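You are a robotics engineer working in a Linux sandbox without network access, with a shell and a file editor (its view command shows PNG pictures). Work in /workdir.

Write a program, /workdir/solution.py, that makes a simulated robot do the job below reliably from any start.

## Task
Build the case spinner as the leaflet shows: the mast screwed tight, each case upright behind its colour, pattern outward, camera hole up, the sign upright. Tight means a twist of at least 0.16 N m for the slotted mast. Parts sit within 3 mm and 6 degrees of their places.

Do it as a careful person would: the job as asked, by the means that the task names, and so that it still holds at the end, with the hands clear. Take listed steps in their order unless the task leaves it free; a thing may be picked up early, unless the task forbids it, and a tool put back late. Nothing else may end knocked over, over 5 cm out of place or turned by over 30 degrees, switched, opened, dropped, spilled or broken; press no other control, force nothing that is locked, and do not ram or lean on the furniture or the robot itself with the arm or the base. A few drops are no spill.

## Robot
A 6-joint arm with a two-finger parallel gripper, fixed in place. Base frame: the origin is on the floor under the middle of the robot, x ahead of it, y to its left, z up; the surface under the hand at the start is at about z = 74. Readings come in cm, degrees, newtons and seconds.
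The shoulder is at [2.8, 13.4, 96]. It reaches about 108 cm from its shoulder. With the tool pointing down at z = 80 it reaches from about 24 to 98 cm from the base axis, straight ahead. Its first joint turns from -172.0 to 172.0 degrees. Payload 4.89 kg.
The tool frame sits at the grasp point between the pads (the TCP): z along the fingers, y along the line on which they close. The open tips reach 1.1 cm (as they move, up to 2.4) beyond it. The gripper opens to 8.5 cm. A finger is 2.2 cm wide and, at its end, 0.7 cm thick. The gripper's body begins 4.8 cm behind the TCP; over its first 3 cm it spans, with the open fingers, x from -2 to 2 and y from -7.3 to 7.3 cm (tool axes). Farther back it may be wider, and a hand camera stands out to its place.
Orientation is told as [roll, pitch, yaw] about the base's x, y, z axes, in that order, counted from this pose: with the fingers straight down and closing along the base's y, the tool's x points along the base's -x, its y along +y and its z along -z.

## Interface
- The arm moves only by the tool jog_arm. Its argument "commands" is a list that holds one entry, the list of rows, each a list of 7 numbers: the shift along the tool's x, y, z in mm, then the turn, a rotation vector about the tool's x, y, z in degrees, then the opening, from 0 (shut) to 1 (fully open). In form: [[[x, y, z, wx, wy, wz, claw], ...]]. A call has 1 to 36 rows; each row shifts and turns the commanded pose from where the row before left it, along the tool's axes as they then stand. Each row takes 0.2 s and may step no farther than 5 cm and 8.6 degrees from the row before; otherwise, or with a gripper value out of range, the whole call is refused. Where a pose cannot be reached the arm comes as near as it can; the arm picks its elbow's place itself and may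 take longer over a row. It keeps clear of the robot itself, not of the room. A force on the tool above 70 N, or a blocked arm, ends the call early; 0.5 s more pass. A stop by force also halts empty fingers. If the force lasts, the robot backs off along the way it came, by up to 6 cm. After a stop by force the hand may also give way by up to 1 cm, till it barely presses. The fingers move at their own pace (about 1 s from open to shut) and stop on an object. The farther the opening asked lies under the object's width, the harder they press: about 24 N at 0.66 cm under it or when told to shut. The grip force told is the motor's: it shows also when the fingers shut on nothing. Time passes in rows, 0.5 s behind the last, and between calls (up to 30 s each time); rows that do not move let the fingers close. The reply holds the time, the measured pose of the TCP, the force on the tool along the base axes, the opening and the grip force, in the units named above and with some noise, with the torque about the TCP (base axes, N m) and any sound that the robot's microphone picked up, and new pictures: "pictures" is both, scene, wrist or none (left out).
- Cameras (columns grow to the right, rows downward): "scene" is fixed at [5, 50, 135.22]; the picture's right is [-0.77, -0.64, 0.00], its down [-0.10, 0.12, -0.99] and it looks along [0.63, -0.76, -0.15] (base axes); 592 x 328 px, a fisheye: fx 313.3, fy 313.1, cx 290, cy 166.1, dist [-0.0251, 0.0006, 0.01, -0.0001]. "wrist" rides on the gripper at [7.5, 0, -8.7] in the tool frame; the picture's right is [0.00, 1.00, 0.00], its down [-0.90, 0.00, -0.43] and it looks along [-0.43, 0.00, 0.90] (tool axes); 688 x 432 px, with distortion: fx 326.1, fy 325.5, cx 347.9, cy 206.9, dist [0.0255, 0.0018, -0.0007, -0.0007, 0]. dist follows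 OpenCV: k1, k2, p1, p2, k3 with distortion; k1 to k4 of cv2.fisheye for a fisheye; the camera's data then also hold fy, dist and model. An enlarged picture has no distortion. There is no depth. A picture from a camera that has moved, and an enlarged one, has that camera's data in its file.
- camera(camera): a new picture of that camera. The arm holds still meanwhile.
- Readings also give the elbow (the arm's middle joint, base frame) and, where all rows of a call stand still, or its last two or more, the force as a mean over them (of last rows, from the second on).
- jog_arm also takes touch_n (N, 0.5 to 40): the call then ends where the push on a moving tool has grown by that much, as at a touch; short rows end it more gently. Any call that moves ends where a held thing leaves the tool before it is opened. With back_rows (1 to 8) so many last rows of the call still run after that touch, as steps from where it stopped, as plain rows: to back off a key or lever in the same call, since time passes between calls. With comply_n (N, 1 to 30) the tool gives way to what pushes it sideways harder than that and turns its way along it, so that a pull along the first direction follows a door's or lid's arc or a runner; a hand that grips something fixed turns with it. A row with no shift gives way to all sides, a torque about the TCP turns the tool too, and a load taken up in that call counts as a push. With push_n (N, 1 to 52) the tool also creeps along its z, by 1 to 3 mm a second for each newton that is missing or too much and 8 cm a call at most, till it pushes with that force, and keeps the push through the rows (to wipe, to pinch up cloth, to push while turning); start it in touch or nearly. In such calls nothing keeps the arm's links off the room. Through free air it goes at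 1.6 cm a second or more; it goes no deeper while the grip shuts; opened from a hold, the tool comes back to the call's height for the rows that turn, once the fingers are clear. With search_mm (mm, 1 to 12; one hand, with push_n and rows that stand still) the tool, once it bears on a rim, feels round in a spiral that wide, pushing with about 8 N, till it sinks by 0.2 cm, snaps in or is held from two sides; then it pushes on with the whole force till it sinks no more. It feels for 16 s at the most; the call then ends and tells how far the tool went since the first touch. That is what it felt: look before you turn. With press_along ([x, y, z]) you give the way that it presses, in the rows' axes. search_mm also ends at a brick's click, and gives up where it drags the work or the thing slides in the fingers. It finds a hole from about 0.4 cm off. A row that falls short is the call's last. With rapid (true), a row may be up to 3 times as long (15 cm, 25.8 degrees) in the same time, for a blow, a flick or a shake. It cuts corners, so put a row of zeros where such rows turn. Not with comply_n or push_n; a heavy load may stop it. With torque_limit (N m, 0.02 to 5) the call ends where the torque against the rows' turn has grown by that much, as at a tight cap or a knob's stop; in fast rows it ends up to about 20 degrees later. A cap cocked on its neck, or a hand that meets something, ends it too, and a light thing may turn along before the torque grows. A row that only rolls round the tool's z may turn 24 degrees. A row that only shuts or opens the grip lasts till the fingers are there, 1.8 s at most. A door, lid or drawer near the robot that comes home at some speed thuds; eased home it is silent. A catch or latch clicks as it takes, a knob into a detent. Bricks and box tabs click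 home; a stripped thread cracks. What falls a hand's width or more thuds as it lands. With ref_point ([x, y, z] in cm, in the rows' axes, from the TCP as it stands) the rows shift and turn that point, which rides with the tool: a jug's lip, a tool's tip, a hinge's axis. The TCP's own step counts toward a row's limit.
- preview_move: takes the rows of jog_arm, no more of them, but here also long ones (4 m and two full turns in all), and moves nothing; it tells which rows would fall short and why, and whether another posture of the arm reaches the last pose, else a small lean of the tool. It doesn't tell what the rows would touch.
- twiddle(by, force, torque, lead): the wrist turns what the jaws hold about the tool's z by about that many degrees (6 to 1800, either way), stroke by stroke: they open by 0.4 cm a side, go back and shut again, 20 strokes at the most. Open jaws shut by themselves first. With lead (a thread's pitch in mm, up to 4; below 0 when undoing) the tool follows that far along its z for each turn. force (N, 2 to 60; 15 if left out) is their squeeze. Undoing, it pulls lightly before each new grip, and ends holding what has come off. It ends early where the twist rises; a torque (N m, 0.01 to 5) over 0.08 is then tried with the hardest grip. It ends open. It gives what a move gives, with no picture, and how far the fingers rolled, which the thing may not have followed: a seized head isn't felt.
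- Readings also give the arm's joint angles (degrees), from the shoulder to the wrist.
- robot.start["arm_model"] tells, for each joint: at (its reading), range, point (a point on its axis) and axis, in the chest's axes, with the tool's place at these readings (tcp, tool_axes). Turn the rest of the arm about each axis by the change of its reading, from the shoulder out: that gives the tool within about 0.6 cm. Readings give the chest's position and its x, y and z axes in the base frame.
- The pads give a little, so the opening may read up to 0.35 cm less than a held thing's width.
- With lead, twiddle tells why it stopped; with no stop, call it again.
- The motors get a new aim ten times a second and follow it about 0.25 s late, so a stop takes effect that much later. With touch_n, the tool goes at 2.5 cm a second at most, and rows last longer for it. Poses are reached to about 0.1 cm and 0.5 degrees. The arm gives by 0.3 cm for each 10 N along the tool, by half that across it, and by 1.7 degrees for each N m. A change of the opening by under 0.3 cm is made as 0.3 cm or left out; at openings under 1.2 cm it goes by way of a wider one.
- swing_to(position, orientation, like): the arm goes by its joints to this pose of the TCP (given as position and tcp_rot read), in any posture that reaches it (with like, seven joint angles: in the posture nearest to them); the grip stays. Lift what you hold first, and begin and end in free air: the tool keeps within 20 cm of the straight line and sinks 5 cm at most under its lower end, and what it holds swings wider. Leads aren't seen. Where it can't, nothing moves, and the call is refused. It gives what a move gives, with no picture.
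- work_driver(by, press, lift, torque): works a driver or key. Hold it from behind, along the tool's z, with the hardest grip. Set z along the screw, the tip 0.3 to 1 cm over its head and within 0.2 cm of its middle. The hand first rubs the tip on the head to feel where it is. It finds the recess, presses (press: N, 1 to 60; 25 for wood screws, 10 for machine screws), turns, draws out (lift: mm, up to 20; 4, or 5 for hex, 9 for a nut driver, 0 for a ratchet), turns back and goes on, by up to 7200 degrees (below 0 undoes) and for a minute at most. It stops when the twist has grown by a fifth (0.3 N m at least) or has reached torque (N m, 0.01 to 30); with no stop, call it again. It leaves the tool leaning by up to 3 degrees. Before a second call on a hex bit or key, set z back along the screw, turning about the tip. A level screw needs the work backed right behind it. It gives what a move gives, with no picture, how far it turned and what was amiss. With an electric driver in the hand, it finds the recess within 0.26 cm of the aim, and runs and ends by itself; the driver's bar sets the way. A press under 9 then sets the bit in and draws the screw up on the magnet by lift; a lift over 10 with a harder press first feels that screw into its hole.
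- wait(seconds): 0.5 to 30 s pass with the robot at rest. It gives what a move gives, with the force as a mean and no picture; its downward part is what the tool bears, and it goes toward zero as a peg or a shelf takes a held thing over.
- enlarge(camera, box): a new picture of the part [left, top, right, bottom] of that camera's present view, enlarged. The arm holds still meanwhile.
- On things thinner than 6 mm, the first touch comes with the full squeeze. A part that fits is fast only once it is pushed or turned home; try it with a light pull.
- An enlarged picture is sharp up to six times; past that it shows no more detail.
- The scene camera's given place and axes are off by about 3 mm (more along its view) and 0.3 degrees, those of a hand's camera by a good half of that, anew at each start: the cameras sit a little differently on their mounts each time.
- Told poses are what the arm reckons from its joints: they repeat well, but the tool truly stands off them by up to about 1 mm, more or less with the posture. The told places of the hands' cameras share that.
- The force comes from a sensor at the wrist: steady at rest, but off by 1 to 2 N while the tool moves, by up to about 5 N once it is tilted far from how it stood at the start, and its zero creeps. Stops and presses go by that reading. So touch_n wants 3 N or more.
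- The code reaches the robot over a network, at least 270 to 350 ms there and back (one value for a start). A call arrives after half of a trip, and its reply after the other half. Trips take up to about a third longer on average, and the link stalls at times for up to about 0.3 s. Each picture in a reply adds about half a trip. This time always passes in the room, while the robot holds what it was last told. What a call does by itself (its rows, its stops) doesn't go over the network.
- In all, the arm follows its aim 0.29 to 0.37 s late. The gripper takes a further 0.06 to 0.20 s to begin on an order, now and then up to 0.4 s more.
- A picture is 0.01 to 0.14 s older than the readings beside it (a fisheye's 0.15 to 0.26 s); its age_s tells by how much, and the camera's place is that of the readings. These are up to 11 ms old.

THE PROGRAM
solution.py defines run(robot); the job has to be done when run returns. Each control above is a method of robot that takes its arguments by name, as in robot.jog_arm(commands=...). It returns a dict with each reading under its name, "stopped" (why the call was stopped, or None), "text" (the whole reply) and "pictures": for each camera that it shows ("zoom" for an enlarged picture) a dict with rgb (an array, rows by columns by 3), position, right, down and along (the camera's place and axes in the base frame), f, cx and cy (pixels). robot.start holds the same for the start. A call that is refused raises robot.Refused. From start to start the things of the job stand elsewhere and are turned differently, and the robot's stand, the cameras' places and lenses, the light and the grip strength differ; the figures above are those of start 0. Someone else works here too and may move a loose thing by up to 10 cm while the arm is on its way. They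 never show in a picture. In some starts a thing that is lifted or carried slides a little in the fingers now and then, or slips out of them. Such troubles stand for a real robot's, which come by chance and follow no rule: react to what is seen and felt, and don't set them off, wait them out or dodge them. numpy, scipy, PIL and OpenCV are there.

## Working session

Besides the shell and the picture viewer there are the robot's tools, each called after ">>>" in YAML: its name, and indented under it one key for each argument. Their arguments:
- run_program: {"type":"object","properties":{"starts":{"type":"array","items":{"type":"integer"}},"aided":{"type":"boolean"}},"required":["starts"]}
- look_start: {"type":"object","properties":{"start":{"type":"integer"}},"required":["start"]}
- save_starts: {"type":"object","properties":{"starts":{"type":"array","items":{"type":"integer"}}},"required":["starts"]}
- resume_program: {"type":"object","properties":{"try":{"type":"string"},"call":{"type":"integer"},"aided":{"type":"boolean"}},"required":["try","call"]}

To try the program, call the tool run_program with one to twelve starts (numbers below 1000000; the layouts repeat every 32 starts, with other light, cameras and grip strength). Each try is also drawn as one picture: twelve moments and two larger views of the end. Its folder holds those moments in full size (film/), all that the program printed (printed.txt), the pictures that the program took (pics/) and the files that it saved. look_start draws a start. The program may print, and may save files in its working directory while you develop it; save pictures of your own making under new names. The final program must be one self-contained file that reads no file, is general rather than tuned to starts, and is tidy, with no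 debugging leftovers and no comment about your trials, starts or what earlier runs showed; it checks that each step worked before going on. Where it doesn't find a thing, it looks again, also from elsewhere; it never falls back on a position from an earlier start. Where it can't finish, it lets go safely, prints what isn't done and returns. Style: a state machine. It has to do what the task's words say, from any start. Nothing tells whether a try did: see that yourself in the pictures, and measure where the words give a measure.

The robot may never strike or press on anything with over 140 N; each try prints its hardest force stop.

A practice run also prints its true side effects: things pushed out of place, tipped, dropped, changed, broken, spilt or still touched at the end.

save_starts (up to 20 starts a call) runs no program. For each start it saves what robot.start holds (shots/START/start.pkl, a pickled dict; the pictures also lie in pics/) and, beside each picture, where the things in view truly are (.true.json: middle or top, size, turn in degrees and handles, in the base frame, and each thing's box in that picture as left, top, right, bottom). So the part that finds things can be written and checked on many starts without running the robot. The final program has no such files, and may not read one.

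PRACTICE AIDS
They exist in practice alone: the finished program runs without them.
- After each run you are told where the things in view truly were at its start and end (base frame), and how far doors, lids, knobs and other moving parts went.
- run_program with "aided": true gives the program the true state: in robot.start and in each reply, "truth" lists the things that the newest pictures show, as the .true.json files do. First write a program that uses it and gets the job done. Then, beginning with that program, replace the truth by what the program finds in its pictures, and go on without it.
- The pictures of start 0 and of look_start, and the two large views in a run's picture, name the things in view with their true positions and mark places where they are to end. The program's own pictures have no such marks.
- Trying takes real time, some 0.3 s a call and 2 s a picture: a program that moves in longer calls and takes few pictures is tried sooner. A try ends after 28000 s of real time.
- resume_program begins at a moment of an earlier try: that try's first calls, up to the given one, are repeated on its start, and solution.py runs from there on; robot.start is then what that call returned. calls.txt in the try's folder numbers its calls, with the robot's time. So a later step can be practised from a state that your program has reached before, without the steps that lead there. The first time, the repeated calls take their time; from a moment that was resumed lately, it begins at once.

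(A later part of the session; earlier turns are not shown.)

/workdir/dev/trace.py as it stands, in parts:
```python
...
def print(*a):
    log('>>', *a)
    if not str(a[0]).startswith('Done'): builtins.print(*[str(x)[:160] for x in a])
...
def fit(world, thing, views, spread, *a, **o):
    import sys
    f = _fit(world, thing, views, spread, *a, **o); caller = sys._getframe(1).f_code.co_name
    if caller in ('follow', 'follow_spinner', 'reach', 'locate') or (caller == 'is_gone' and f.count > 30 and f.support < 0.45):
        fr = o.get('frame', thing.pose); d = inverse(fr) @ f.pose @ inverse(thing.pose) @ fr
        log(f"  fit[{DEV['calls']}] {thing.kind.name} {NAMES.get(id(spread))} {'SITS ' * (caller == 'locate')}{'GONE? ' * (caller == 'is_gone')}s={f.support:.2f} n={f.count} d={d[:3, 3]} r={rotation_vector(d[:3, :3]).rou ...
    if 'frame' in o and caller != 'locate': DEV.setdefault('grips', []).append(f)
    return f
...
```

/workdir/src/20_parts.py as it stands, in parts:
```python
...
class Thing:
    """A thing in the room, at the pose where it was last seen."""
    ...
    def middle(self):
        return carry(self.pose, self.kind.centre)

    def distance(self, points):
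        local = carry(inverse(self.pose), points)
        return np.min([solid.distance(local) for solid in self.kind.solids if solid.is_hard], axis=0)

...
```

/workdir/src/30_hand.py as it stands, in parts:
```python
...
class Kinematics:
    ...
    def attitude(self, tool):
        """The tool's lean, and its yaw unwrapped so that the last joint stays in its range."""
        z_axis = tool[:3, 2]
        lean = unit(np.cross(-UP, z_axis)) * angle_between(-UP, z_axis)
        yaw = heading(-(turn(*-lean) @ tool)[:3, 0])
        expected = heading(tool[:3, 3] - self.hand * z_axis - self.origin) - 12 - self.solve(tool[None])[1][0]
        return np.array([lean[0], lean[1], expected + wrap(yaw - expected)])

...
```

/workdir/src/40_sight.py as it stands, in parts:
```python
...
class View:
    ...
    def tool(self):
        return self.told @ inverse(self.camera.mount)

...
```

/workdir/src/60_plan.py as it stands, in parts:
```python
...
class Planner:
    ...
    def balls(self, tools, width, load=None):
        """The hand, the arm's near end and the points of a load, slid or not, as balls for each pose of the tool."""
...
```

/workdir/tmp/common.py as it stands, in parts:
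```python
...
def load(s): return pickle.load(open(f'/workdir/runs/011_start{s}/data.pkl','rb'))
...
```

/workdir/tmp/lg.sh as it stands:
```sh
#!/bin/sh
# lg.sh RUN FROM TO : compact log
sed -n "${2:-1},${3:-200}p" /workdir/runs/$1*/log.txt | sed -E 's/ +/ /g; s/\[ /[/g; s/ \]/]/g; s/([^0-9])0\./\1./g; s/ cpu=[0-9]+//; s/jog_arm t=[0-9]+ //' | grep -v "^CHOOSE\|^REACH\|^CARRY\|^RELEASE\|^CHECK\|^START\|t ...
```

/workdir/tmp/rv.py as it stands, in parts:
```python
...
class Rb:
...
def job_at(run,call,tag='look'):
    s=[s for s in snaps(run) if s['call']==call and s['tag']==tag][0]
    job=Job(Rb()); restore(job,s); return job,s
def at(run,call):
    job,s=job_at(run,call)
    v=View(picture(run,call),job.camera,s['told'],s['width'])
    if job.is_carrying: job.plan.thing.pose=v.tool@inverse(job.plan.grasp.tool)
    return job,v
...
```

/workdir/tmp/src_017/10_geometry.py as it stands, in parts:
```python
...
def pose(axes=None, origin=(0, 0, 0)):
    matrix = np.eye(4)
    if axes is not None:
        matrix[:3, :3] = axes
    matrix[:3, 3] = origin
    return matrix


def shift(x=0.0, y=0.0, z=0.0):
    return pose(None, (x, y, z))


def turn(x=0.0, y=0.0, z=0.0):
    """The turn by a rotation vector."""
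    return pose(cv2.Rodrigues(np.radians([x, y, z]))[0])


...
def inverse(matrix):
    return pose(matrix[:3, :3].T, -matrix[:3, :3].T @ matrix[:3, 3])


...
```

```bash
cd /workdir; sh tmp/lg.sh 024 1 60 210; echo; sh tmp/lg.sh 025 1 30 210
```

```text
LOWER call=357 t=989
 grip[358] w=1.17 firm .42 d=[.03 . .01] r=[1.3 -. -.8] | slid .42 d=[.03 . .01] r=[1.3 -. -.8] | true [2.68 -.16 .29] tilt 92
 fit[358] spinner ON_THE_POST s=.67 n=158 d=[-.05 -.07 -.] r=[. . .1] err [.15 -.04 1.9] dyaw -.3 tilt .1/0
 grip[360] w=1.17 firm .38 d=[-.03 -. .01] r=[1.2 -.1 -.7] | slid .38 d=[-.03 -. .01] r=[1.2 -.1 -.7] | true [2.64 -.21 .34] tilt 91
 fit[360] spinner ON_THE_POST s=.72 n=178 d=[-.01 . -.] r=[. -. -.] err [.15 -.06 1.9] dyaw -.3 tilt .1/0
 [362] p=[73.02, 14.75, 96.64] F=[.8, -.2, 2.3] w=1.17 stopped in row 21: TOUCH 
 height 3.53 off=[-.41 .52]
 grip[363] w=1.17 firm .40 d=[.06 -.01 .01] r=[1.2 . -.9] | slid .40 d=[.06 -.01 .01] r=[1.2 . -.9] | true [2.66 -.26 .31] tilt 91
 height 3.55 off=[-.42 .53]
REGRIP call=364 t=1001
 [366] p=[66.11, 41.62, 91.92] F=[-.1, .4, 2.1] w=1.17 stopped in row 22: TOUCH 
 fit[370] blue case PROPPED s=.05 n=152 d=[.94 .11 -.] r=[-.5 . .1] err [2.98 1.96 -.05] dyaw .1 tilt .5/94
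 fit[374] blue case PROPPED s=.07 n=131 d=[2.89 .05 -.] r=[-.3 . .1] err [1.25 1.05 .05] dyaw .1 tilt .3/95
LOWER call=376 t=1030
 grip[377] w=1.08 firm .17 d=[-. . -.] r=[.4 -.1 -.1] | slid .17 d=[-. . -.] r=[.4 -.1 -.1] | true [3.85 -.43 -2.21] tilt 95
 fit[377] spinner ON_THE_POST s=.65 n=158 d=[-.03 -.05 .] r=[. -. .9] err [.21 -.06 1.9] dyaw .6 tilt .1/0
 fit[377] spinner ON_THE_POST s=.00 n=54 d=[.01 -.01 .] r=[. -. 1.4] err [5.65 .96 1.9] dyaw 3.5 tilt .0/0
 fit[377] spinner ON_THE_POST s=.19 n=69 d=[-.74 .11 -.] r=[. . -6.] err [12.45 3.76 1.9] dyaw -3.8 tilt .0/0
 grip[379] w=1.08 firm .15 d=[. .01 -.] r=[.1 -.1 -.1] | slid .15 d=[. .01 -.] r=[.1 -.1 -.1] | true [3.82 -.42 -2.23] tilt 94
 fit[379] spinner ON_THE_POST s=.59 n=155 d=[-. .02 -.] r=[. . -.1] err [.19 -.07 1.9] dyaw .4 tilt .1/0
 fit[379] spinner ON_THE_POST s=.09 n=61 d=[-.37 .01 .] r=[-. . -.7] err [6.44 .66 1.9] dyaw 10.9 tilt .0/0
 fit[379] spinner ON_THE_POST s=.09 n=55 d=[-.37 .04 .] r=[. . -4.5] err [12.87 4.11 1.9] dyaw -2.3 tilt .0/0
 [381] p=[73.13, 14.59, 98.16] F=[.1, .1, 2.0] w=1.08 stopped in row 9: TOUCH 
 height 5.11 off=[-.24 .28]
 grip[382] w=1.08 firm .14 d=[.01 -. .] r=[.8 -.1 -.2] | slid .14 d=[.01 -. .] r=[.8 -.1 -.2] | true [3.88 -.56 -2.23] tilt 95
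 height 5.07 off=[-.23 .32]
>> Trouble in state LOWER: the blue case does not go into its place
RECOVER call=383 t=1040
LOWER call=386 t=1063
 grip[387] w=.88 firm .11 d=[-.01 -.01 .] r=[.5 -. -.1] | slid .11 d=[-.01 -.01 .] r=[.5 -. -.1] | true [3.64 -2.76 -2.73] tilt 112
 grip[389] w=.88 firm .11 d=[-. -. .] r=[.3 . -.1] | slid .11 d=[-. -. .] r=[.3 . -.1] | true [3.63 -2.76 -2.77] tilt 112
 [391] p=[91.16, -16.73, 89.93] F=[-.3, -.5, -.4] w=.88 
 [392] p=[91.16, -16.73, 89.07] F=[-.1, -.2, -.9] w=.88 
 height -.61 off=[.12 -.07]
REGRIP call=393 t=1080
 [395] p=[66.11, -20.47, 88.52] F=[-.4, .1, .7] w=.84 
 [396] p=[66.13, -20.41, 88.44] F=[.0, .3, 1.1] w=.84 stopped in row 3: TOUCH 
>> Trouble in state REGRIP: the fingers did not shut on the blue case
RECOVER call=399 t=1102
 [400] ['heard: thud, thud']
REVIEW call=401 t=1107
 fit[408] spinner ON_THE_POST s=.76 n=1137 d=[.04 .03 .] r=[-. -. .1] err [.15 -.05 1.9] dyaw -.5 tilt .1/0
 fit[408] holder SEATED GONE? s=.41 n=174 d=[.08 -.03 -.02] r=[.8 -1.2 .5] err [-. -.05 -.01] dyaw -.0 tilt 1.4/0
 plan the blue case in its holder cost=.3 from [69.63 -22.42 82.21] upright att=[. -. -30.] to att=[-.01 .09 30.51] tcp=[3.25 . 14.61] w=1.14 open=3.1
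>> Trouble in state REACH: the blue case is not where it was
RECOVER call=412 t=1129
SEARCH call=412 t=1129
>> Trouble in state SEARCH: the blue case cannot be found
RECOVER call=432 t=1170
SEARCH call=432 t=1170
>> Trouble in state SEARCH: the blue case cannot be found
RECOVER call=446 t=1204

 plan DETOUR blue case cost=4.8 from [62.54 26.26 75.36] on its front att=[-39.12 -22.26 119.65] to att=[.22 -45. .28] tcp=[-4.15 2.35 8.92] w=.2 open=2.2
 fit[388] blue case SEATED s=.82 n=186 d=[-.05 .03 -.01] r=[-.5 . .2] err [.22 -.07 .05] dyaw -.8 tilt 89.5/180
 at pick: err [.18 -.08 -.04] dyaw -.8 tilt 90.0/180
TAKE call=388 t=1004
 [391] p=[65.39, 29.46, 77.68] F=[-1.5, .6, 1.2] w=2.16 
 fit[392] blue case AT_HAND s=.66 n=120 d=[-.2 . -.07] r=[. .6 .] err [.31 -.08 -.04] dyaw -.1 tilt 90.0/180
 width .16
LOWER call=395 t=1027
 grip[396] w=.16 firm .64 d=[-.01 -.03 -.03] r=[-1. -.2 -.9] | slid .64 d=[.07 . -.26] r=[.1 -.2 .] | true [.05 .04 -.2] tilt 90
 grip[398] w=.16 firm .68 d=[.01 -.03 -.03] r=[-.9 -.2 -.8] | slid .70 d=[.09 . -.27] r=[.1 -.2 .2] | true [.04 .03 -.23] tilt 91
 [400] p=[83.73, 22.27, 83.93] F=[-1.0, 1.6, 1.8] w=.16 
 [401] p=[83.73, 22.24, 83.54] F=[-1.1, 1.7, 2.1] w=.16 stopped in row 5: TOUCH 
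 height -.13 off=[.11 -.06]
 plan the blue case in its holder cost=.8 from [86.16 26.49 82.25] upright att=[10. .05 90.28] to att=[-10.05 .26 -91.17] tcp=[-3.39 . 14.6] w=1.14 open=3.1
 fit[409] blue case SEATED s=.92 n=171 d=[-.02 .04 -.3] r=[.3 1.4 -.] err [.05 .2 -.39] dyaw .6 tilt 2.0/91
 at pick: err [.05 .04 -.08] dyaw .6 tilt 1.0/91
TAKE call=409 t=1054
 [412] p=[86.15, 23.01, 89.26] F=[-.3, .6, .8] w=3.13 
 fit[413] blue case AT_HAND s=.88 n=217 d=[-.03 -.04 -.01] r=[. . -.2] err [.09 . -.09] dyaw .4 tilt 1.0/91
 width 1.11
LOWER call=418 t=1084
 grip[419] w=1.16 firm .88 d=[.07 .01 .02] r=[-1.3 .2 -1.] | slid .88 d=[.07 .01 .02] r=[-1.3 .2 -1.] | true [-.03 .16 .] tilt 91
 fit[419] spinner ON_THE_POST s=.81 n=398 d=[.03 .03 -.] r=[. . .2] err [.12 -.02 1.92] dyaw .1 tilt .1/0
```

```bash
cd /workdir && sh tmp/lg.sh 026 1 70 210
```

```text
 plan DETOUR blue case cost=4.5 from [72.73 32.95 75.35] on its back att=[30.24 17.63 -59.75] to att=[-.18 -55. -.18] tcp=[. -1.29 5.58] w=8.5 open=9.3
 fit[372] blue case SEATED s=.96 n=259 d=[-.01 .07 -.03] r=[.3 . .3] err [.07 -.03 -.08] dyaw -.4 tilt 89.7/0
 at pick: err [.09 -.06 -.05] dyaw -.4 tilt 90.0/0
TAKE call=372 t=1024
 [374] p=[71.77, 34.03, 76.73] F=[1.5, -3.0, 3.1] w=8.56 
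 fit[375] blue case AT_HAND s=.92 n=118 d=[. . -.04] r=[. .1 .] err [.05 -.04 -.06] dyaw -.5 tilt 90.0/0
 [376] ['the forearm leant on something, up to 5 N']
 width 8.56
LOWER call=379 t=1049
 grip[380] w=8.56 firm .82 d=[. -.02 -.01] r=[.3 -.2 .1] | slid .82 d=[.01 -.02 -.01] r=[.3 -.4 .1] | true [.05 .12 -.1] tilt 90
 grip[382] w=8.56 firm .83 d=[. -.02 -.01] r=[.4 -.2 .1] | slid .83 d=[.01 -.02 -.01] r=[.3 -.4 .1] | true [.08 .13 -.11] tilt 90
 [384] p=[89.59, -8.51, 80.61] F=[-.2, .2, 2.0] w=8.56 
 [385] p=[89.58, -8.5, 80.41] F=[.2, .6, 2.7] w=8.56 stopped in row 5: TOUCH 
 height .05 off=[.04 .08]
 plan the blue case in its holder cost=1.3 from [91.09 -8.57 82.23] upright att=[. -. 89.82] to att=[-.01 .09 29.59] tcp=[3.25 . 14.61] w=1.14 open=3.1
>> Trouble in state REACH: the blue case is not where it was
RECOVER call=393 t=1078
SEARCH call=393 t=1078
 missing [] cam [-.09 -.3 .07] [-.09 .02 .09]
REVIEW call=399 t=1092
 fit[405] spinner ON_THE_POST s=.82 n=962 d=[-.04 -.07 .] r=[-. -. -.2] err [.14 -.04 1.91] dyaw .4 tilt .1/0
 fit[405] holder SEATED GONE? s=.42 n=170 d=[.04 -. -.] r=[.6 -1.1 .1] err [.05 -.09 .01] dyaw -.5 tilt 1.2/0
 plan DETOUR blue case cost=3.3 from [92.13 -8.53 82.23] upright att=[-.05 -27.64 -.37] to att=[-.11 -35. -.18] tcp=[. -1.28 7.55] w=8.5 open=9.3
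 fit[409] blue case SEATED s=.95 n=177 d=[-.01 .03 -.01] r=[.1 .1 .1] err [.13 -.12 -.1] dyaw -.5 tilt 7.8/82
 at pick: err [.11 -.12 -.08] dyaw -.7 tilt 7.9/82
TAKE call=409 t=1116
 [411] p=[90.79, -8.44, 82.45] F=[.2, -.2, 1.2] w=8.51 
 fit[412] blue case AT_HAND s=.70 n=75 d=[-.06 .2 .03] r=[-.1 .5 -1.8] err [-.08 -.13 .02] dyaw -2.5 tilt 8.0/78
>> Trouble in state TAKE: the fingers did not shut on the blue case
RECOVER call=414 t=1128
REVIEW call=416 t=1134
 fit[422] spinner ON_THE_POST s=.76 n=1248 d=[. -.01 .] r=[-. . .] err [.15 -.03 1.9] dyaw .4 tilt .1/0
 fit[422] holder SEATED GONE? s=.43 n=170 d=[.05 -.01 -.01] r=[.7 -1.1 .2] err [.05 -.09 .01] dyaw -.3 tilt 1.2/0
 fit[422] blue case SEATED GONE? s=.12 n=106 d=[-.03 .19 .07] r=[.9 .1 .8] err [-2.79 -.01 1.17] dyaw -1.7 tilt 7.1/52
SEARCH call=422 t=1147
 missing [] cam [-.09 -.3 .07] [-.09 .02 .09]
 plan DETOUR blue case cost=3.1 from [95.36 -8.58 80.95] upright att=[.37 -6.71 -.11] to att=[-.14 -45. -.18] tcp=[. -1.31 7.43] w=8.5 open=9.3
 fit[432] blue case SEATED s=.96 n=212 d=[.01 .04 -.] r=[.2 -. .1] err [.13 -.09 -.11] dyaw -1.2 tilt 38.2/52
 at pick: err [.12 -.08 -.1] dyaw -1.2 tilt 38.3/52
TAKE call=432 t=1169
 [434] p=[94.15, -8.51, 81.87] F=[-.2, -.6, 4.4] w=8.56 
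 fit[435] blue case AT_HAND s=.91 n=83 d=[-.01 .01 .01] r=[-. -.4 .5] err [.04 -.13 .] dyaw -.6 tilt 38.4/51
 width 8.56
LOWER call=438 t=1187
 grip[439] w=8.56 firm .80 d=[-.02 -.02 .01] r=[.2 -. -.6] | slid .81 d=[-.01 -.02 .03] r=[.2 -.2 -.6] | true [-.03 .06 -.06] tilt 90
 [441] p=[89.58, -8.48, 84.05] F=[.7, .3, 2.8] w=8.56 stopped in row 30: TOUCH 
 height 1.82 off=[-.01 .14]
 grip[442] w=8.56 firm .73 d=[-.04 -.01 .] r=[.4 -. -.3] | slid .73 d=[-.03 -.02 .01] r=[.3 -.1 -.3] | true [.06 .12 -.05] tilt 90
 height 1.87 off=[-.01 .11]
 grip[444] w=8.56 firm .81 d=[-.03 -.02 .01] r=[.2 -.1 -.6] | slid .81 d=[-.01 -.03 .02] r=[.2 -.2 -.6] | true [.05 .1 -.05] tilt 90
 [446] p=[89.67, -8.52, 84.62] F=[-.2, .0, 1.9] w=8.56 stopped in row 27: TOUCH 
 height 2.41 off=[.09 .08]
 grip[447] w=8.56 firm .78 d=[.01 -.01 .02] r=[.3 . -.4] | slid .81 d=[.03 -.02 .06] r=[.3 -.2 -.5] | true [.03 .13 -.08] tilt 90
 height 2.44 off=[.09 .09]
 grip[449] w=8.56 firm .82 d=[-.02 -.02 .01] r=[.2 -.1 -.6] | slid .82 d=[-. -.02 .04] r=[.2 -.3 -.6] | true [.05 .03 -.02] tilt 90
```

```bash
cd /workdir && sh tmp/lg.sh 026 71 135 150 | grep -v "grip\[" | head -48; OMP_NUM_THREADS=1 python tmp/rv.py 1 024_start137:358r 024_start137:370r 024_start137:377r 024_start137:387r
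```

```text
 [453] p=[89.43, -8.48, 84.06] F=[.6, .6, 2.1] w=8.56 stopped in row 30: TOUCH 
 height 1.88 off=[-.17 .12]
 height 1.87 off=[-.16 .15]
 [460] p=[89.73, -8.56, 84.62] F=[1.1, .4, 2.5] w=8.56 stopped in row 27: TOUCH 
 height 2.40 off=[.16 .09]
 height 2.42 off=[.14 .05]
 [467] p=[89.12, -8.51, 84.57] F=[.9, .2, 2.5] w=8.56 stopped in row 27: TOUCH 
 height 2.39 off=[-.47 .11]
 height 2.33 off=[-.49 .13]
 [474] p=[89.94, -8.52, 84.61] F=[.2, .5, 2.1] w=8.56 stopped in row 27: TOUCH 
 height 2.39 off=[.35 .09]
 height 2.40 off=[.35 .09]
 [481] p=[89.1, -8.52, 84.57] F=[1.1, .8, 2.3] w=8.56 stopped in row 27: TOUCH 
 height 2.36 off=[-.48 .09]
 height 2.34 off=[-.49 .11]
>> Trouble in state LOWER: the blue case does not go into its place
RECOVER call=483 t=1276
LOWER call=484 t=1283
 [487] p=[69.54, -8.44, 76.92] F=[.6, -1.2, -.7] w=8.56 
 [488] p=[69.56, -8.46, 76.81] F=[.6, -1.1, .3] w=8.56 stopped in row 3: TOUCH 
 height .14 off=[.01 -.]
REVIEW call=492 t=1304
 fit[498] spinner ON_THE_POST s=.65 n=1240 d=[.01 .01 -.] r=[-. . .1] err [.13 -.03 1.9] dyaw .5 tilt .1/0
 fit[498] spinner ON_THE_POST s=.65 n=1241 d=[.01 .01 -.] r=[. . -2.6] err [.13 -.03 1.9] dyaw .5 tilt .0/0
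 fit[498] holder SEATED GONE? s=.35 n=168 d=[.03 -. -.02] r=[.7 -.5 .2] err [.05 -.11 -.01] dyaw -.3 tilt .8/0
 fit[498] holder SEATED GONE? s=.44 n=143 d=[-.07 .03 .02] r=[.7 .1 -.1] err [.14 -.11 .02] dyaw .4 tilt .8/0
 fit[498] holder SEATED GONE? s=.41 n=161 d=[.1 -. .02] r=[1.1 -1.7 1.1] err [.13 -.03 .01] dyaw .6 tilt 2.1/0
 fit[498] pink case SEATED GONE? s=.42 n=291 d=[.03 .01 -.01] r=[.1 .3 .3] err [.07 .01 -.16] dyaw -.1 tilt 3.0/93
 fit[498] orange case SEATED GONE? s=.22 n=294 d=[-.3 .07 .04] r=[.2 .9 -.5] err [.08 -.09 -.02] dyaw .1 tilt 3.4/93
 fit[502] spinner ON_THE_POST s=.56 n=587 d=[.01 -. -.] r=[-. . -.3] err [.13 -.02 1.9] dyaw .2 tilt .1/0
 fit[502] spinner ON_THE_POST s=.04 n=273 d=[.05 .11 .] r=[. . .5] err [4.02 1.02 1.9] dyaw -24.6 tilt .0/0
 fit[502] spinner ON_THE_POST s=.05 n=211 d=[-.12 .45 -.] r=[. . 1.8] err [2.72 4.25 1.9] dyaw -13.8 tilt .0/0
 fit[502] orange case SEATED SITS s=.27 n=218 d=[-.21 -.03 -.05] r=[-.3 .5 .8] err [.1 -.1 -.11] dyaw 1.0 tilt 2.8/93
 fit[508] spinner ON_THE_POST s=.65 n=1490 d=[.01 .01 -.] r=[-. . .2] err [.12 -.01 1.9] dyaw .4 tilt .1/0
 fit[508] spinner ON_THE_POST s=.65 n=1496 d=[.01 .01 -.] r=[-. . -2.7] err [.12 -.01 1.9] dyaw .4 tilt .0/0
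 fit[508] orange case SEATED SITS s=.32 n=574 d=[-.1 -.02 .01] r=[-.1 -. .4] err [.13 -.08 -.05] dyaw .8 tilt 2.9/93
 fit[508] orange case GUESSED SITS s=.32 n=574 d=[-.11 -.03 .02] r=[-.2 . .5] err [.13 -.09 -.05] dyaw .9 tilt 2.9/93
 fit[508] orange case GUESSED SITS s=.32 n=578 d=[-.11 -.1 -.96] r=[-.2 . .6] err [.14 -.09 -.02] dyaw 1.0 tilt 2.8/93
 fit[508] orange case GUESSED SITS s=.30 n=765 d=[-.14 -.21 -.14] r=[-.6 .1 .] err [.17 -.19 2.29] dyaw .4 tilt 2.4/93
 fit[508] orange case GUESSED SITS s=.26 n=860 d=[-.13 -.47 -.35] r=[-1.8 .2 .9] err [.24 -.26 4.08] dyaw 1.3 tilt 1.2/93
>> No longer in its place: the orange case in its holder
 fit[508] green case SEATED GONE? s=.15 n=291 d=[-.03 .02 -.11] r=[.1 .4 .8] err [.13 -.2 -.28] dyaw .2 tilt 3.2/93
 fit[512] spinner ON_THE_POST s=.64 n=512 d=[-.04 -.03 .] r=[. . .3] err [.17 -.03 1.9] dyaw .7 tilt .1/0
 fit[512] spinner ON_THE_POST s=.63 n=518 d=[.38 -.29 .] r=[. . -2.4] err [.16 -.03 1.9] dyaw .7 tilt .0/0
 fit[512] spinner ON_THE_POST s=.04 n=165 d=[.08 -.04 -.] r=[-. . -1.1] err [-3.79 -14.01 1.9] dyaw -91.9 tilt .0/0
 fit[512] green case SEATED SITS s=.29 n=224 d=[.2 .13 .17] r=[.2 -.4 .1] err [.01 -.12 .01] dyaw -.2 tilt 3.3/93
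 fit[518] spinner ON_THE_POST s=.59 n=1702 d=[. .02 -.] r=[-. . -.2] err [.15 -.03 1.9] dyaw .5 tilt .1/0
```

View /workdir/tmp/a.png

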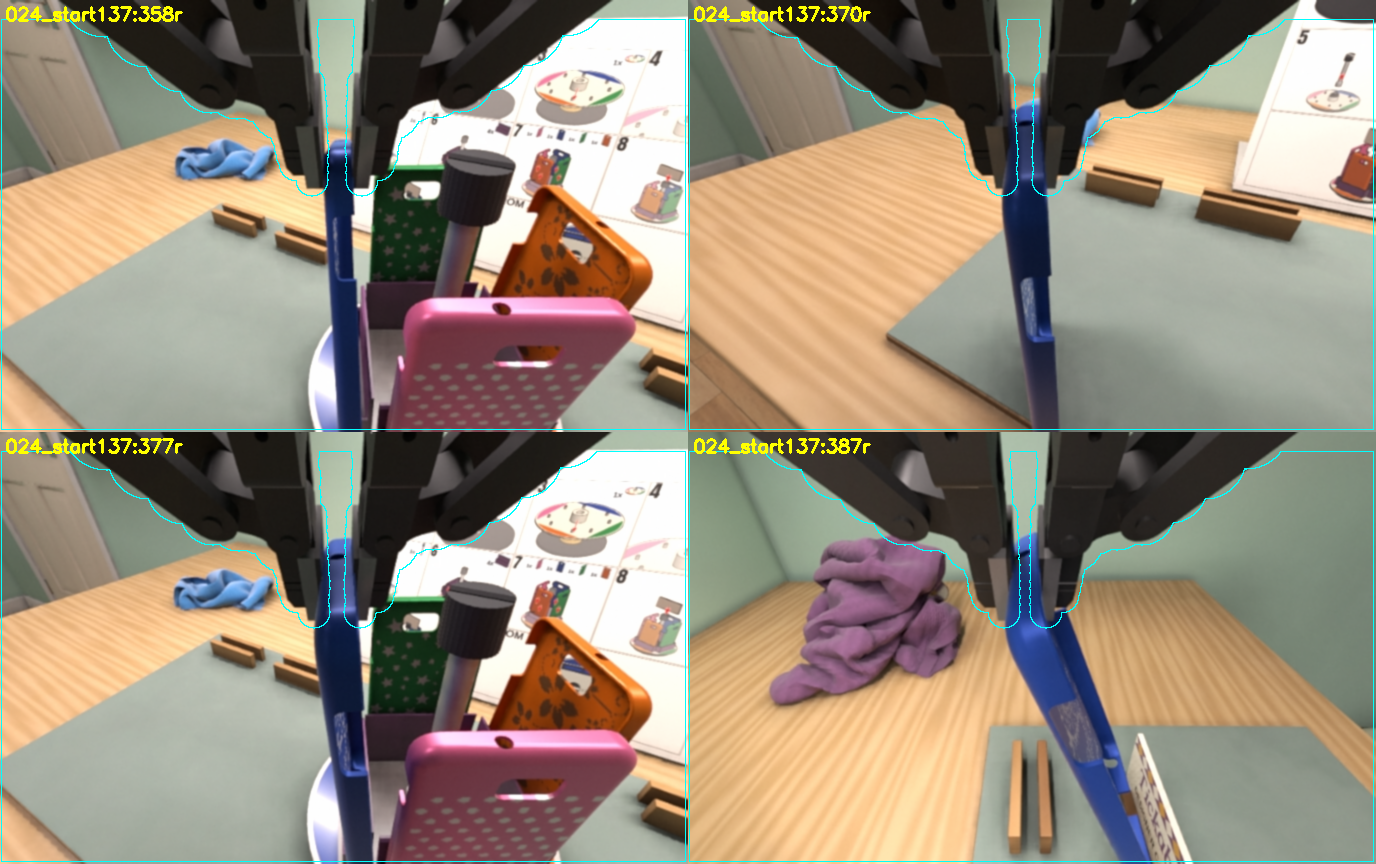

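```bash
cd /workdir && sed -n '/^class Fit/,/^class Hull/p' src/40_sight.py; grep -h "grip\[" runs/017_start137/log.txt | sed -E 's/ +/ /g' | sed -n '/grip.35/,$p' | head -12 | cut -c1-220
```

```text
class Fit:
    """A thing fitted to views, and how well they bear it out: as a whole, and with its four sides counting alike."""

    def __init__(self, thing, views, others, spread, **options):
        self.thing = Thing(thing.kind, thing.pose)
        matches = adjust([self.thing], views, [other for other in others if other is not thing], spread, **options)
        self.pose = self.thing.pose
        hits = np.hstack([[], *(match.hits() for match in matches)])
        sides = np.hstack([[], *(np.arctan2(*match.normals.T) for match in matches)])
        sides = np.round(sides / (math.pi / 2)) % 4
        self.count = len(hits)
        self.support = hits.sum() / (self.count + 8)
        self.is_refuted = self.count > 30 and self.support < 0.25
        self.all_round = np.mean([(hits[sides == side].sum() + 1) / ((sides == side).sum() + 2) for side in range(4)])


class Hull:
 grip[358] w=1.17 firm 0.40 d=[-0.03 -0. 0.01] r=[ 1.2 -0.1 -0.7] | SLID 0.62 d=[0.25 0. 0.43] r=[ 0. 12. -0.] | true [ 2.67 -0.16 0.3 ] tilt 92
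 grip[360] w=1.17 firm 0.47 d=[ 0. -0. 0.] r=[ 1.6 0. -1.6] | SLID 0.79 d=[0.2 0. 0.22] r=[0. 8. 0.] | true [ 0.6 -0.22 0.18] tilt 93
 grip[362] w=1.17 firm 0.27 d=[-0.04 -0.07 0. ] r=[ 0.8 -0.1 -0.4] | slid 0.76 d=[0. 0. 0.] r=[-0. -0.5 -0. ] | true [-0.73 -0.2 0.37] tilt 92
 grip[364] w=1.17 firm 0.31 d=[-0.04 -0.06 0. ] r=[ 1. -0.1 -1. ] | slid 0.74 d=[-0.15 0. -0.13] r=[0. 3.5 0. ] | true [-0.76 -0.25 0.27] tilt 92
 grip[367] w=1.17 firm 0.35 d=[-0.02 -0.06 0. ] r=[ 0.7 -0. -1.4] | slid 0.77 d=[-0.08 0. -0.06] r=[-0. 2. -0.] | true [-0.77 -0.16 0.37] tilt 91
 grip[369] w=1.17 firm 0.33 d=[-0.04 -0.06 0. ] r=[ 0.8 -0.1 -1. ] | slid 0.75 d=[-0.15 0. -0.13] r=[0. 3.5 0. ] | true [-0.74 -0.15 0.38] tilt 91
 grip[371] w=1.17 firm 0.34 d=[-0.03 -0.06 0. ] r=[ 0.8 -0.1 -1.2] | slid 0.76 d=[-0.15 0. -0.13] r=[0. 3.5 0. ] | true [-0.74 -0.17 0.36] tilt 91
 grip[373] w=1.17 firm 0.35 d=[-0.03 -0.06 0. ] r=[ 0.8 -0.1 -1.3] | slid 0.75 d=[-0.08 -0. -0.06] r=[0. 2. 0.] | true [-0.85 -0.18 0.34] tilt 91
 grip[376] w=1.17 firm 0.36 d=[-0.04 -0.04 0. ] r=[ 0.9 -0.1 -1.4] | slid 0.79 d=[-0.08 -0. -0.06] r=[-0. 2. -0.] | true [-0.84 -0.13 0.39] tilt 90
 grip[378] w=1.17 firm 0.31 d=[-0.05 -0.07 0. ] r=[ 0.6 -0.1 -0.9] | slid 0.74 d=[-0.15 0. -0.13] r=[-0. 3.5 0. ] | true [-0.8 -0.22 0.35] tilt 91
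 grip[380] w=1.17 firm 0.35 d=[-0.03 -0.06 0. ] r=[ 0.8 -0. -1.2] | slid 0.78 d=[ 0. -0. 0.] r=[ 0. -0.5 0. ] | true [-0.84 -0.2 0.32] tilt 91
 grip[383] w=1.17 firm 0.32 d=[-0.03 -0.06 0. ] r=[ 0.8 -0.1 -1.2] | slid 0.78 d=[-0.08 0. -0.06] r=[0. 2. 0.] | true [-0.92 -0.21 0.38] tilt 91
```

```bash
cd /workdir && sed -n '/^class Match/,/^class Fit/p' src/40_sight.py; cat > tmp/q.py <<'EOF'
exec(open('/workdir/tmp/rv.py').read().split("if __name__")[0])
for call in (370,374):
    job,v=at('024_start137',call); th=job.plan.thing; W=job.world
    print(call, job.arm.kinematics.attitude(v.tool), (inverse(th.pose)@v.tool)[:3,3].round(2))
    for x in np.arange(-2,5.1,0.5):
        f=W.fit(Thing(th.kind,th.pose@shift(x)),[v],(0.3,0.3,0.02,2,0.1,1),th,frame=th.pose,reaches=(0.8,0.4,0.2,0.1))
        print(f'{x}:{(inverse(th.pose)@f.pose)[0,3]:.1f} {f.support:.2f}/{f.all_round:.2f}',end='  ')
    print()
job,v=at('024_start137',358); th=job.plan.thing; W=job.world; g=job.plan.grasp
print(job.arm.kinematics.attitude(v.tool))
for drop in (0,0.7,1.4):
    for sw in range(-6,37,3):
        p=shift(z=-drop)@v.tool@turn(y=sw)@inverse(g.tool)
        f=W.fit(Thing(th.kind,p),[v],(0.1,0.06,0.1,2,0.5,1.5),th,frame=v.tool,reaches=(0.8,0.4,0.2,0.1))
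        print(f'{sw}:{((f.thing.middle-th.middle)@v.tool[:3,:3])[[0,2]].round(1)}{f.support:.2f}/{f.all_round:.2f}',end=' ')
    print()
EOF
OMP_NUM_THREADS=1 python tmp/q.py
```

```text
class Match:
    """The outline of a thing in one view, paired with the edges found near it."""

    def __init__(self, thing, view, others, reach):
        self.thing, self.view = thing, view
        points, self.normals, paints = outline(thing, view, others)
        self.points = carry(inverse(thing.pose), points)
        self.scale = view.focal[0] / max(5.0, math.dist(thing.middle, view.eye[:3, 3]))
        self.play = 0.17 * self.scale * (paints == 'gleam')     # a gleam's width varies
        self.radius = int(np.clip(reach * self.scale, 3, 30) + self.play.max(initial=0))
        self.edges, self.clarity = view.project(points), np.zeros(len(points))
        if len(points):
            offsets, self.clarity = find_edges(view, self.edges, self.normals, paints, self.radius)
            self.edges = self.edges + offsets[:, None] * self.normals

    def misses(self):
        return ((self.edges - self.view.project(carry(self.thing.pose, self.points))) * self.normals).sum(1)

    def hits(self):
        return ramp(self.clarity, 0.12, 0.35) * ramp(self.play - np.abs(self.misses()), -1.4 - 0.05 * self.scale, -0.7)

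    def equations(self, slack):
        """Weighted misses, and how they change as the thing and as the camera is shifted and turned."""
        eye, points, misses = self.view.eye, carry(self.thing.pose, self.points), self.misses()
        local = carry(inverse(eye), points)
        pull = np.c_[self.normals, -(self.normals * local[:, :2]).sum(1) / local[:, 2]] * self.view.focal[0] / local[:, 2:]
        in_room = pull @ eye[:3, :3].T
        by_thing = np.c_[in_room, np.radians(np.cross(points - self.thing.middle, in_room))]
        by_camera = -np.c_[pull, np.radians(np.cross(local, pull))]
        leeway = max(0.8, slack * self.radius) + 2 * self.play
        weights = np.sqrt(self.clarity * min(1.0, 40 / len(points))) / (1 + (misses / leeway) ** 2) / (1 + self.play)
        return misses * weights, by_thing * weights[:, None], by_camera * weights[:, None]


def stiffness_of(thing, spread, frame):
    """How firmly a thing's middle is tied to its pose, if that may be off by a spread of shifts and turns in a frame."""
    frame = shift(*thing.middle) if frame is None else frame
    into_frame = np.kron(np.eye(2), frame[:3, :3].T)
    into_frame[:3, 3:] = frame[:3, :3].T @ np.radians(np.cross(np.eye(3), frame[:3, 3] - thing.middle)).T
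    stiffness = into_frame.T @ np.diag(1 / np.square(spread)) @ into_frame
    if thing.kind.period == 0:
        stiffness[3:, 3:] += 1e4 * np.outer(thing.pose[:3, 2], thing.pose[:3, 2])
    return stiffness


def adjust(things, views, others, spread, frame=None, reaches=(1.2, 0.6, 0.3, 0.15), camera=None):
    """Moves things, and a camera if one is given, until their outlines lie on the edges in the views."""
    stiffness = [stiffness_of(thing, spread, frame) for thing in things]
    if camera:
        stiffness.append(np.diag(1 / np.square([0.2, 0.2, 0.4, 0.25, 0.25, 0.25])))
    prior = block_diag(*stiffness)
    moved, matches = np.zeros(len(prior)), []
    for reach in reaches:
        matches = [Match(thing, view, [other for other in others if other is not thing], reach)
                   for thing in things for view in views]
        matches = [match for match in matches if len(match.points) >= 4]
        for slack in (1.0, 0.5, 0.25):
            normal, right = prior.copy(), -prior @ moved
            for match in matches:
                misses, by_thing, by_camera = match.equations(slack)
                terms, first = np.zeros((len(misses), len(prior))), 6 * things.index(match.thing)
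                terms[:, first:first + 6] = by_thing
                if camera:
                    terms[:, -6:] = by_camera
                normal += terms.T @ terms
                right += terms.T @ misses
            step = np.linalg.solve(normal, right)
            moved += step
            for thing, six in zip(things, step.reshape(-1, 6)):
                thing.pose = shift(*thing.middle) @ screw(six) @ shift(*-thing.middle) @ thing.pose
            if camera:
                camera.error = camera.error @ screw(step[-6:])
    return matches


class Fit:
370 [ 15.04 -26.09  30.22] [ 4.02 -0.06 14.99]
-2.0:-2.0 0.07/0.25  -1.5:-1.4 0.09/0.20  -1.0:-0.9 0.11/0.21  -0.5:-0.4 0.14/0.24  0.0:0.0 0.13/0.23  0.5:0.6 0.12/0.22  1.0:1.0 0.13/0.18  1.5:1.9 0.29/0.24  2.0:2.3 0.32/0.26  2.5:2.8 0.41/0.39  3.0:3.8 0.50/0.52  3.5:3.9 0.49/0.53  4.0:4.1 0.54/0.48  4.5:4.2 0.52/0.52  5.0:4.3 0.54/0.56  
374 [ 15.05 -26.08  30.23] [ 3.92 -0.02 14.97]
-2.0:-2.1 0.19/0.22  -1.5:-1.5 0.03/0.09  -1.0:-1.0 0.03/0.10  -0.5:-0.5 0.06/0.12  0.0:-0.0 0.06/0.13  0.5:0.6 0.09/0.20  1.0:1.0 0.12/0.18  1.5:1.8 0.29/0.23  2.0:2.6 0.27/0.30  2.5:3.4 0.37/0.40  3.0:3.8 0.53/0.53  3.5:3.9 0.54/0.55  4.0:3.9 0.54/0.55  4.5:4.1 0.53/0.46  5.0:4.2 0.54/0.48  
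[ 15.3  -25.88  29.67]
-6:[-0.9 -0. ]0.59/0.43 -3:[-0.5  0. ]0.59/0.41 0:[-0.  0.]0.57/0.40 3:[ 0.5 -0. ]0.60/0.44 6:[ 0.9 -0.1]0.66/0.46 9:[ 1.4 -0.1]0.67/0.49 12:[ 1.8 -0.2]0.66/0.51 15:[ 2.2 -0.3]0.67/0.55 18:[ 2.6 -0.5]0.58/0.49 21:[ 3.1 -0.6]0.49/0.38 24:[ 3.6 -0.7]0.53/0.49 27:[ 4.  -0.9]0.50/0.45 30:[ 4.4 -1.2]0.46/0.42 33:[ 4.7 -1.4]0.46/0.43 36:[ 5.1 -1.7]0.45/0.44 
-6:[-0.5  0.6]0.61/0.42 -3:[-0.1  0.6]0.60/0.41 0:[0.3 0.6]0.57/0.40 3:[0.8 0.6]0.62/0.44 6:[1.3 0.5]0.70/0.49 9:[1.7 0.4]0.70/0.52 12:[2.1 0.4]0.72/0.56 15:[2.7 0.3]0.71/0.62 18:[2.9 0.1]0.69/0.68 21:[ 3.3 -0.1]0.57/0.48 24:[ 3.7 -0.3]0.53/0.44 27:[ 4.1 -0.5]0.52/0.38 30:[ 4.6 -0.7]0.48/0.36 33:[ 4.9 -1. ]0.44/0.37 36:[ 5.2 -1.2]0.44/0.38 
-6:[-0.2  1.2]0.60/0.42 -3:[0.2 1.2]0.56/0.38 0:[0.7 1.2]0.52/0.39 3:[1.2 1.2]0.59/0.42 6:[1.6 1.1]0.66/0.46 9:[2.1 1. ]0.71/0.52 12:[2.5 1. ]0.76/0.70 15:[2.8 0.8]0.72/0.52 18:[3.3 0.7]0.67/0.48 21:[3.7 0.5]0.60/0.48 24:[4.1 0.3]0.56/0.44 27:[4.5 0.1]0.53/0.42 30:[ 4.9 -0.1]0.47/0.35 33:[ 5.3 -0.3]0.46/0.35 36:[ 5.6 -0.6]0.44/0.34 
```

```bash
cd /workdir && cat > tmp/q.py <<'EOF'
exec(open('/workdir/tmp/rv.py').read().split("if __name__")[0])
Rb.start=pickle.load(open('/workdir/shots/137/start.pkl','rb'))
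for run,call in (('026_start137',375),('023_start137',371),('023_start137',376)):
    job,s=job_at(run,call); P=job.planner; tool=job.arm.aim if run[:3]=='026' else s['told']
    c,r=P.balls(tool[None],8.5); c=c[0]
    for t in job.world.things:
        d=t.distance(c[-12:])-r[-12:]
        if d.min()<3: print(run,t.kind.name,d.round(1), c[-12:][d.argmin()].round(1), t.middle.round(1))
EOF
OMP_NUM_THREADS=1 python tmp/q.py; grep -l "leant" runs/*/log.txt
```

```text
026_start137 pink case [13.2 12.6  1.8  1.1  2.1  5.7  5.2  5.8 10.4 15.1 19.9 24.8] [70.4 10.5 99.3] [74.3  8.5 85.7]
026_start137 mast [12.9 11.9  4.1  2.9  4.1  7.4  4.6  8.1 13.  17.9 22.9 27.8] [70.4 10.5 99.3] [79.6 11.5 88.4]
023_start137 pink case [11.  10.4  2.3  1.3  1.2  2.4  2.7  5.8 10.2 14.6 19.2 23.8] [73.3 10.9 99.6] [74.3  8.5 85.7]
023_start137 green case [ 5.1  3.9 12.3 10.1  8.   6.4  1.5 15.9 20.4 25.  29.6 34.2] [77.6 16.4 97.4] [84.9 14.5 85.6]
023_start137 holder [ 2.8  2.3 15.3 12.7 11.2 11.2  8.8 16.8 20.2 24.1 28.2 32.6] [79.4 22.2 83. ] [76.7 16.5 80.3]
023_start137 mast [ 9.5  8.3  5.7  2.1  0.4  2.  -1.4  7.9 12.3 16.9 21.7 26.5] [77.6 16.4 97.4] [79.6 11.5 88.4]
023_start137 pink case [11.9 11.2  1.7  1.   0.9  2.8  2.8  5.5 10.  14.6 19.1 23.8] [72.5 12.1 99.3] [74.3  8.5 85.7]
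023_start137 green case [ 6.7  5.4 12.  10.   8.   6.9  1.9 15.7 20.3 24.9 29.5 34.2] [76.7 17.7 97.2] [84.9 14.5 85.6]
023_start137 mast [10.9  9.8  5.   1.8  1.   3.2  0.1  7.6 12.2 16.9 21.7 26.6] [76.7 17.7 97.2] [79.6 11.5 88.4]
runs/023_start137/log.txt
runs/026_start137/log.txt
```

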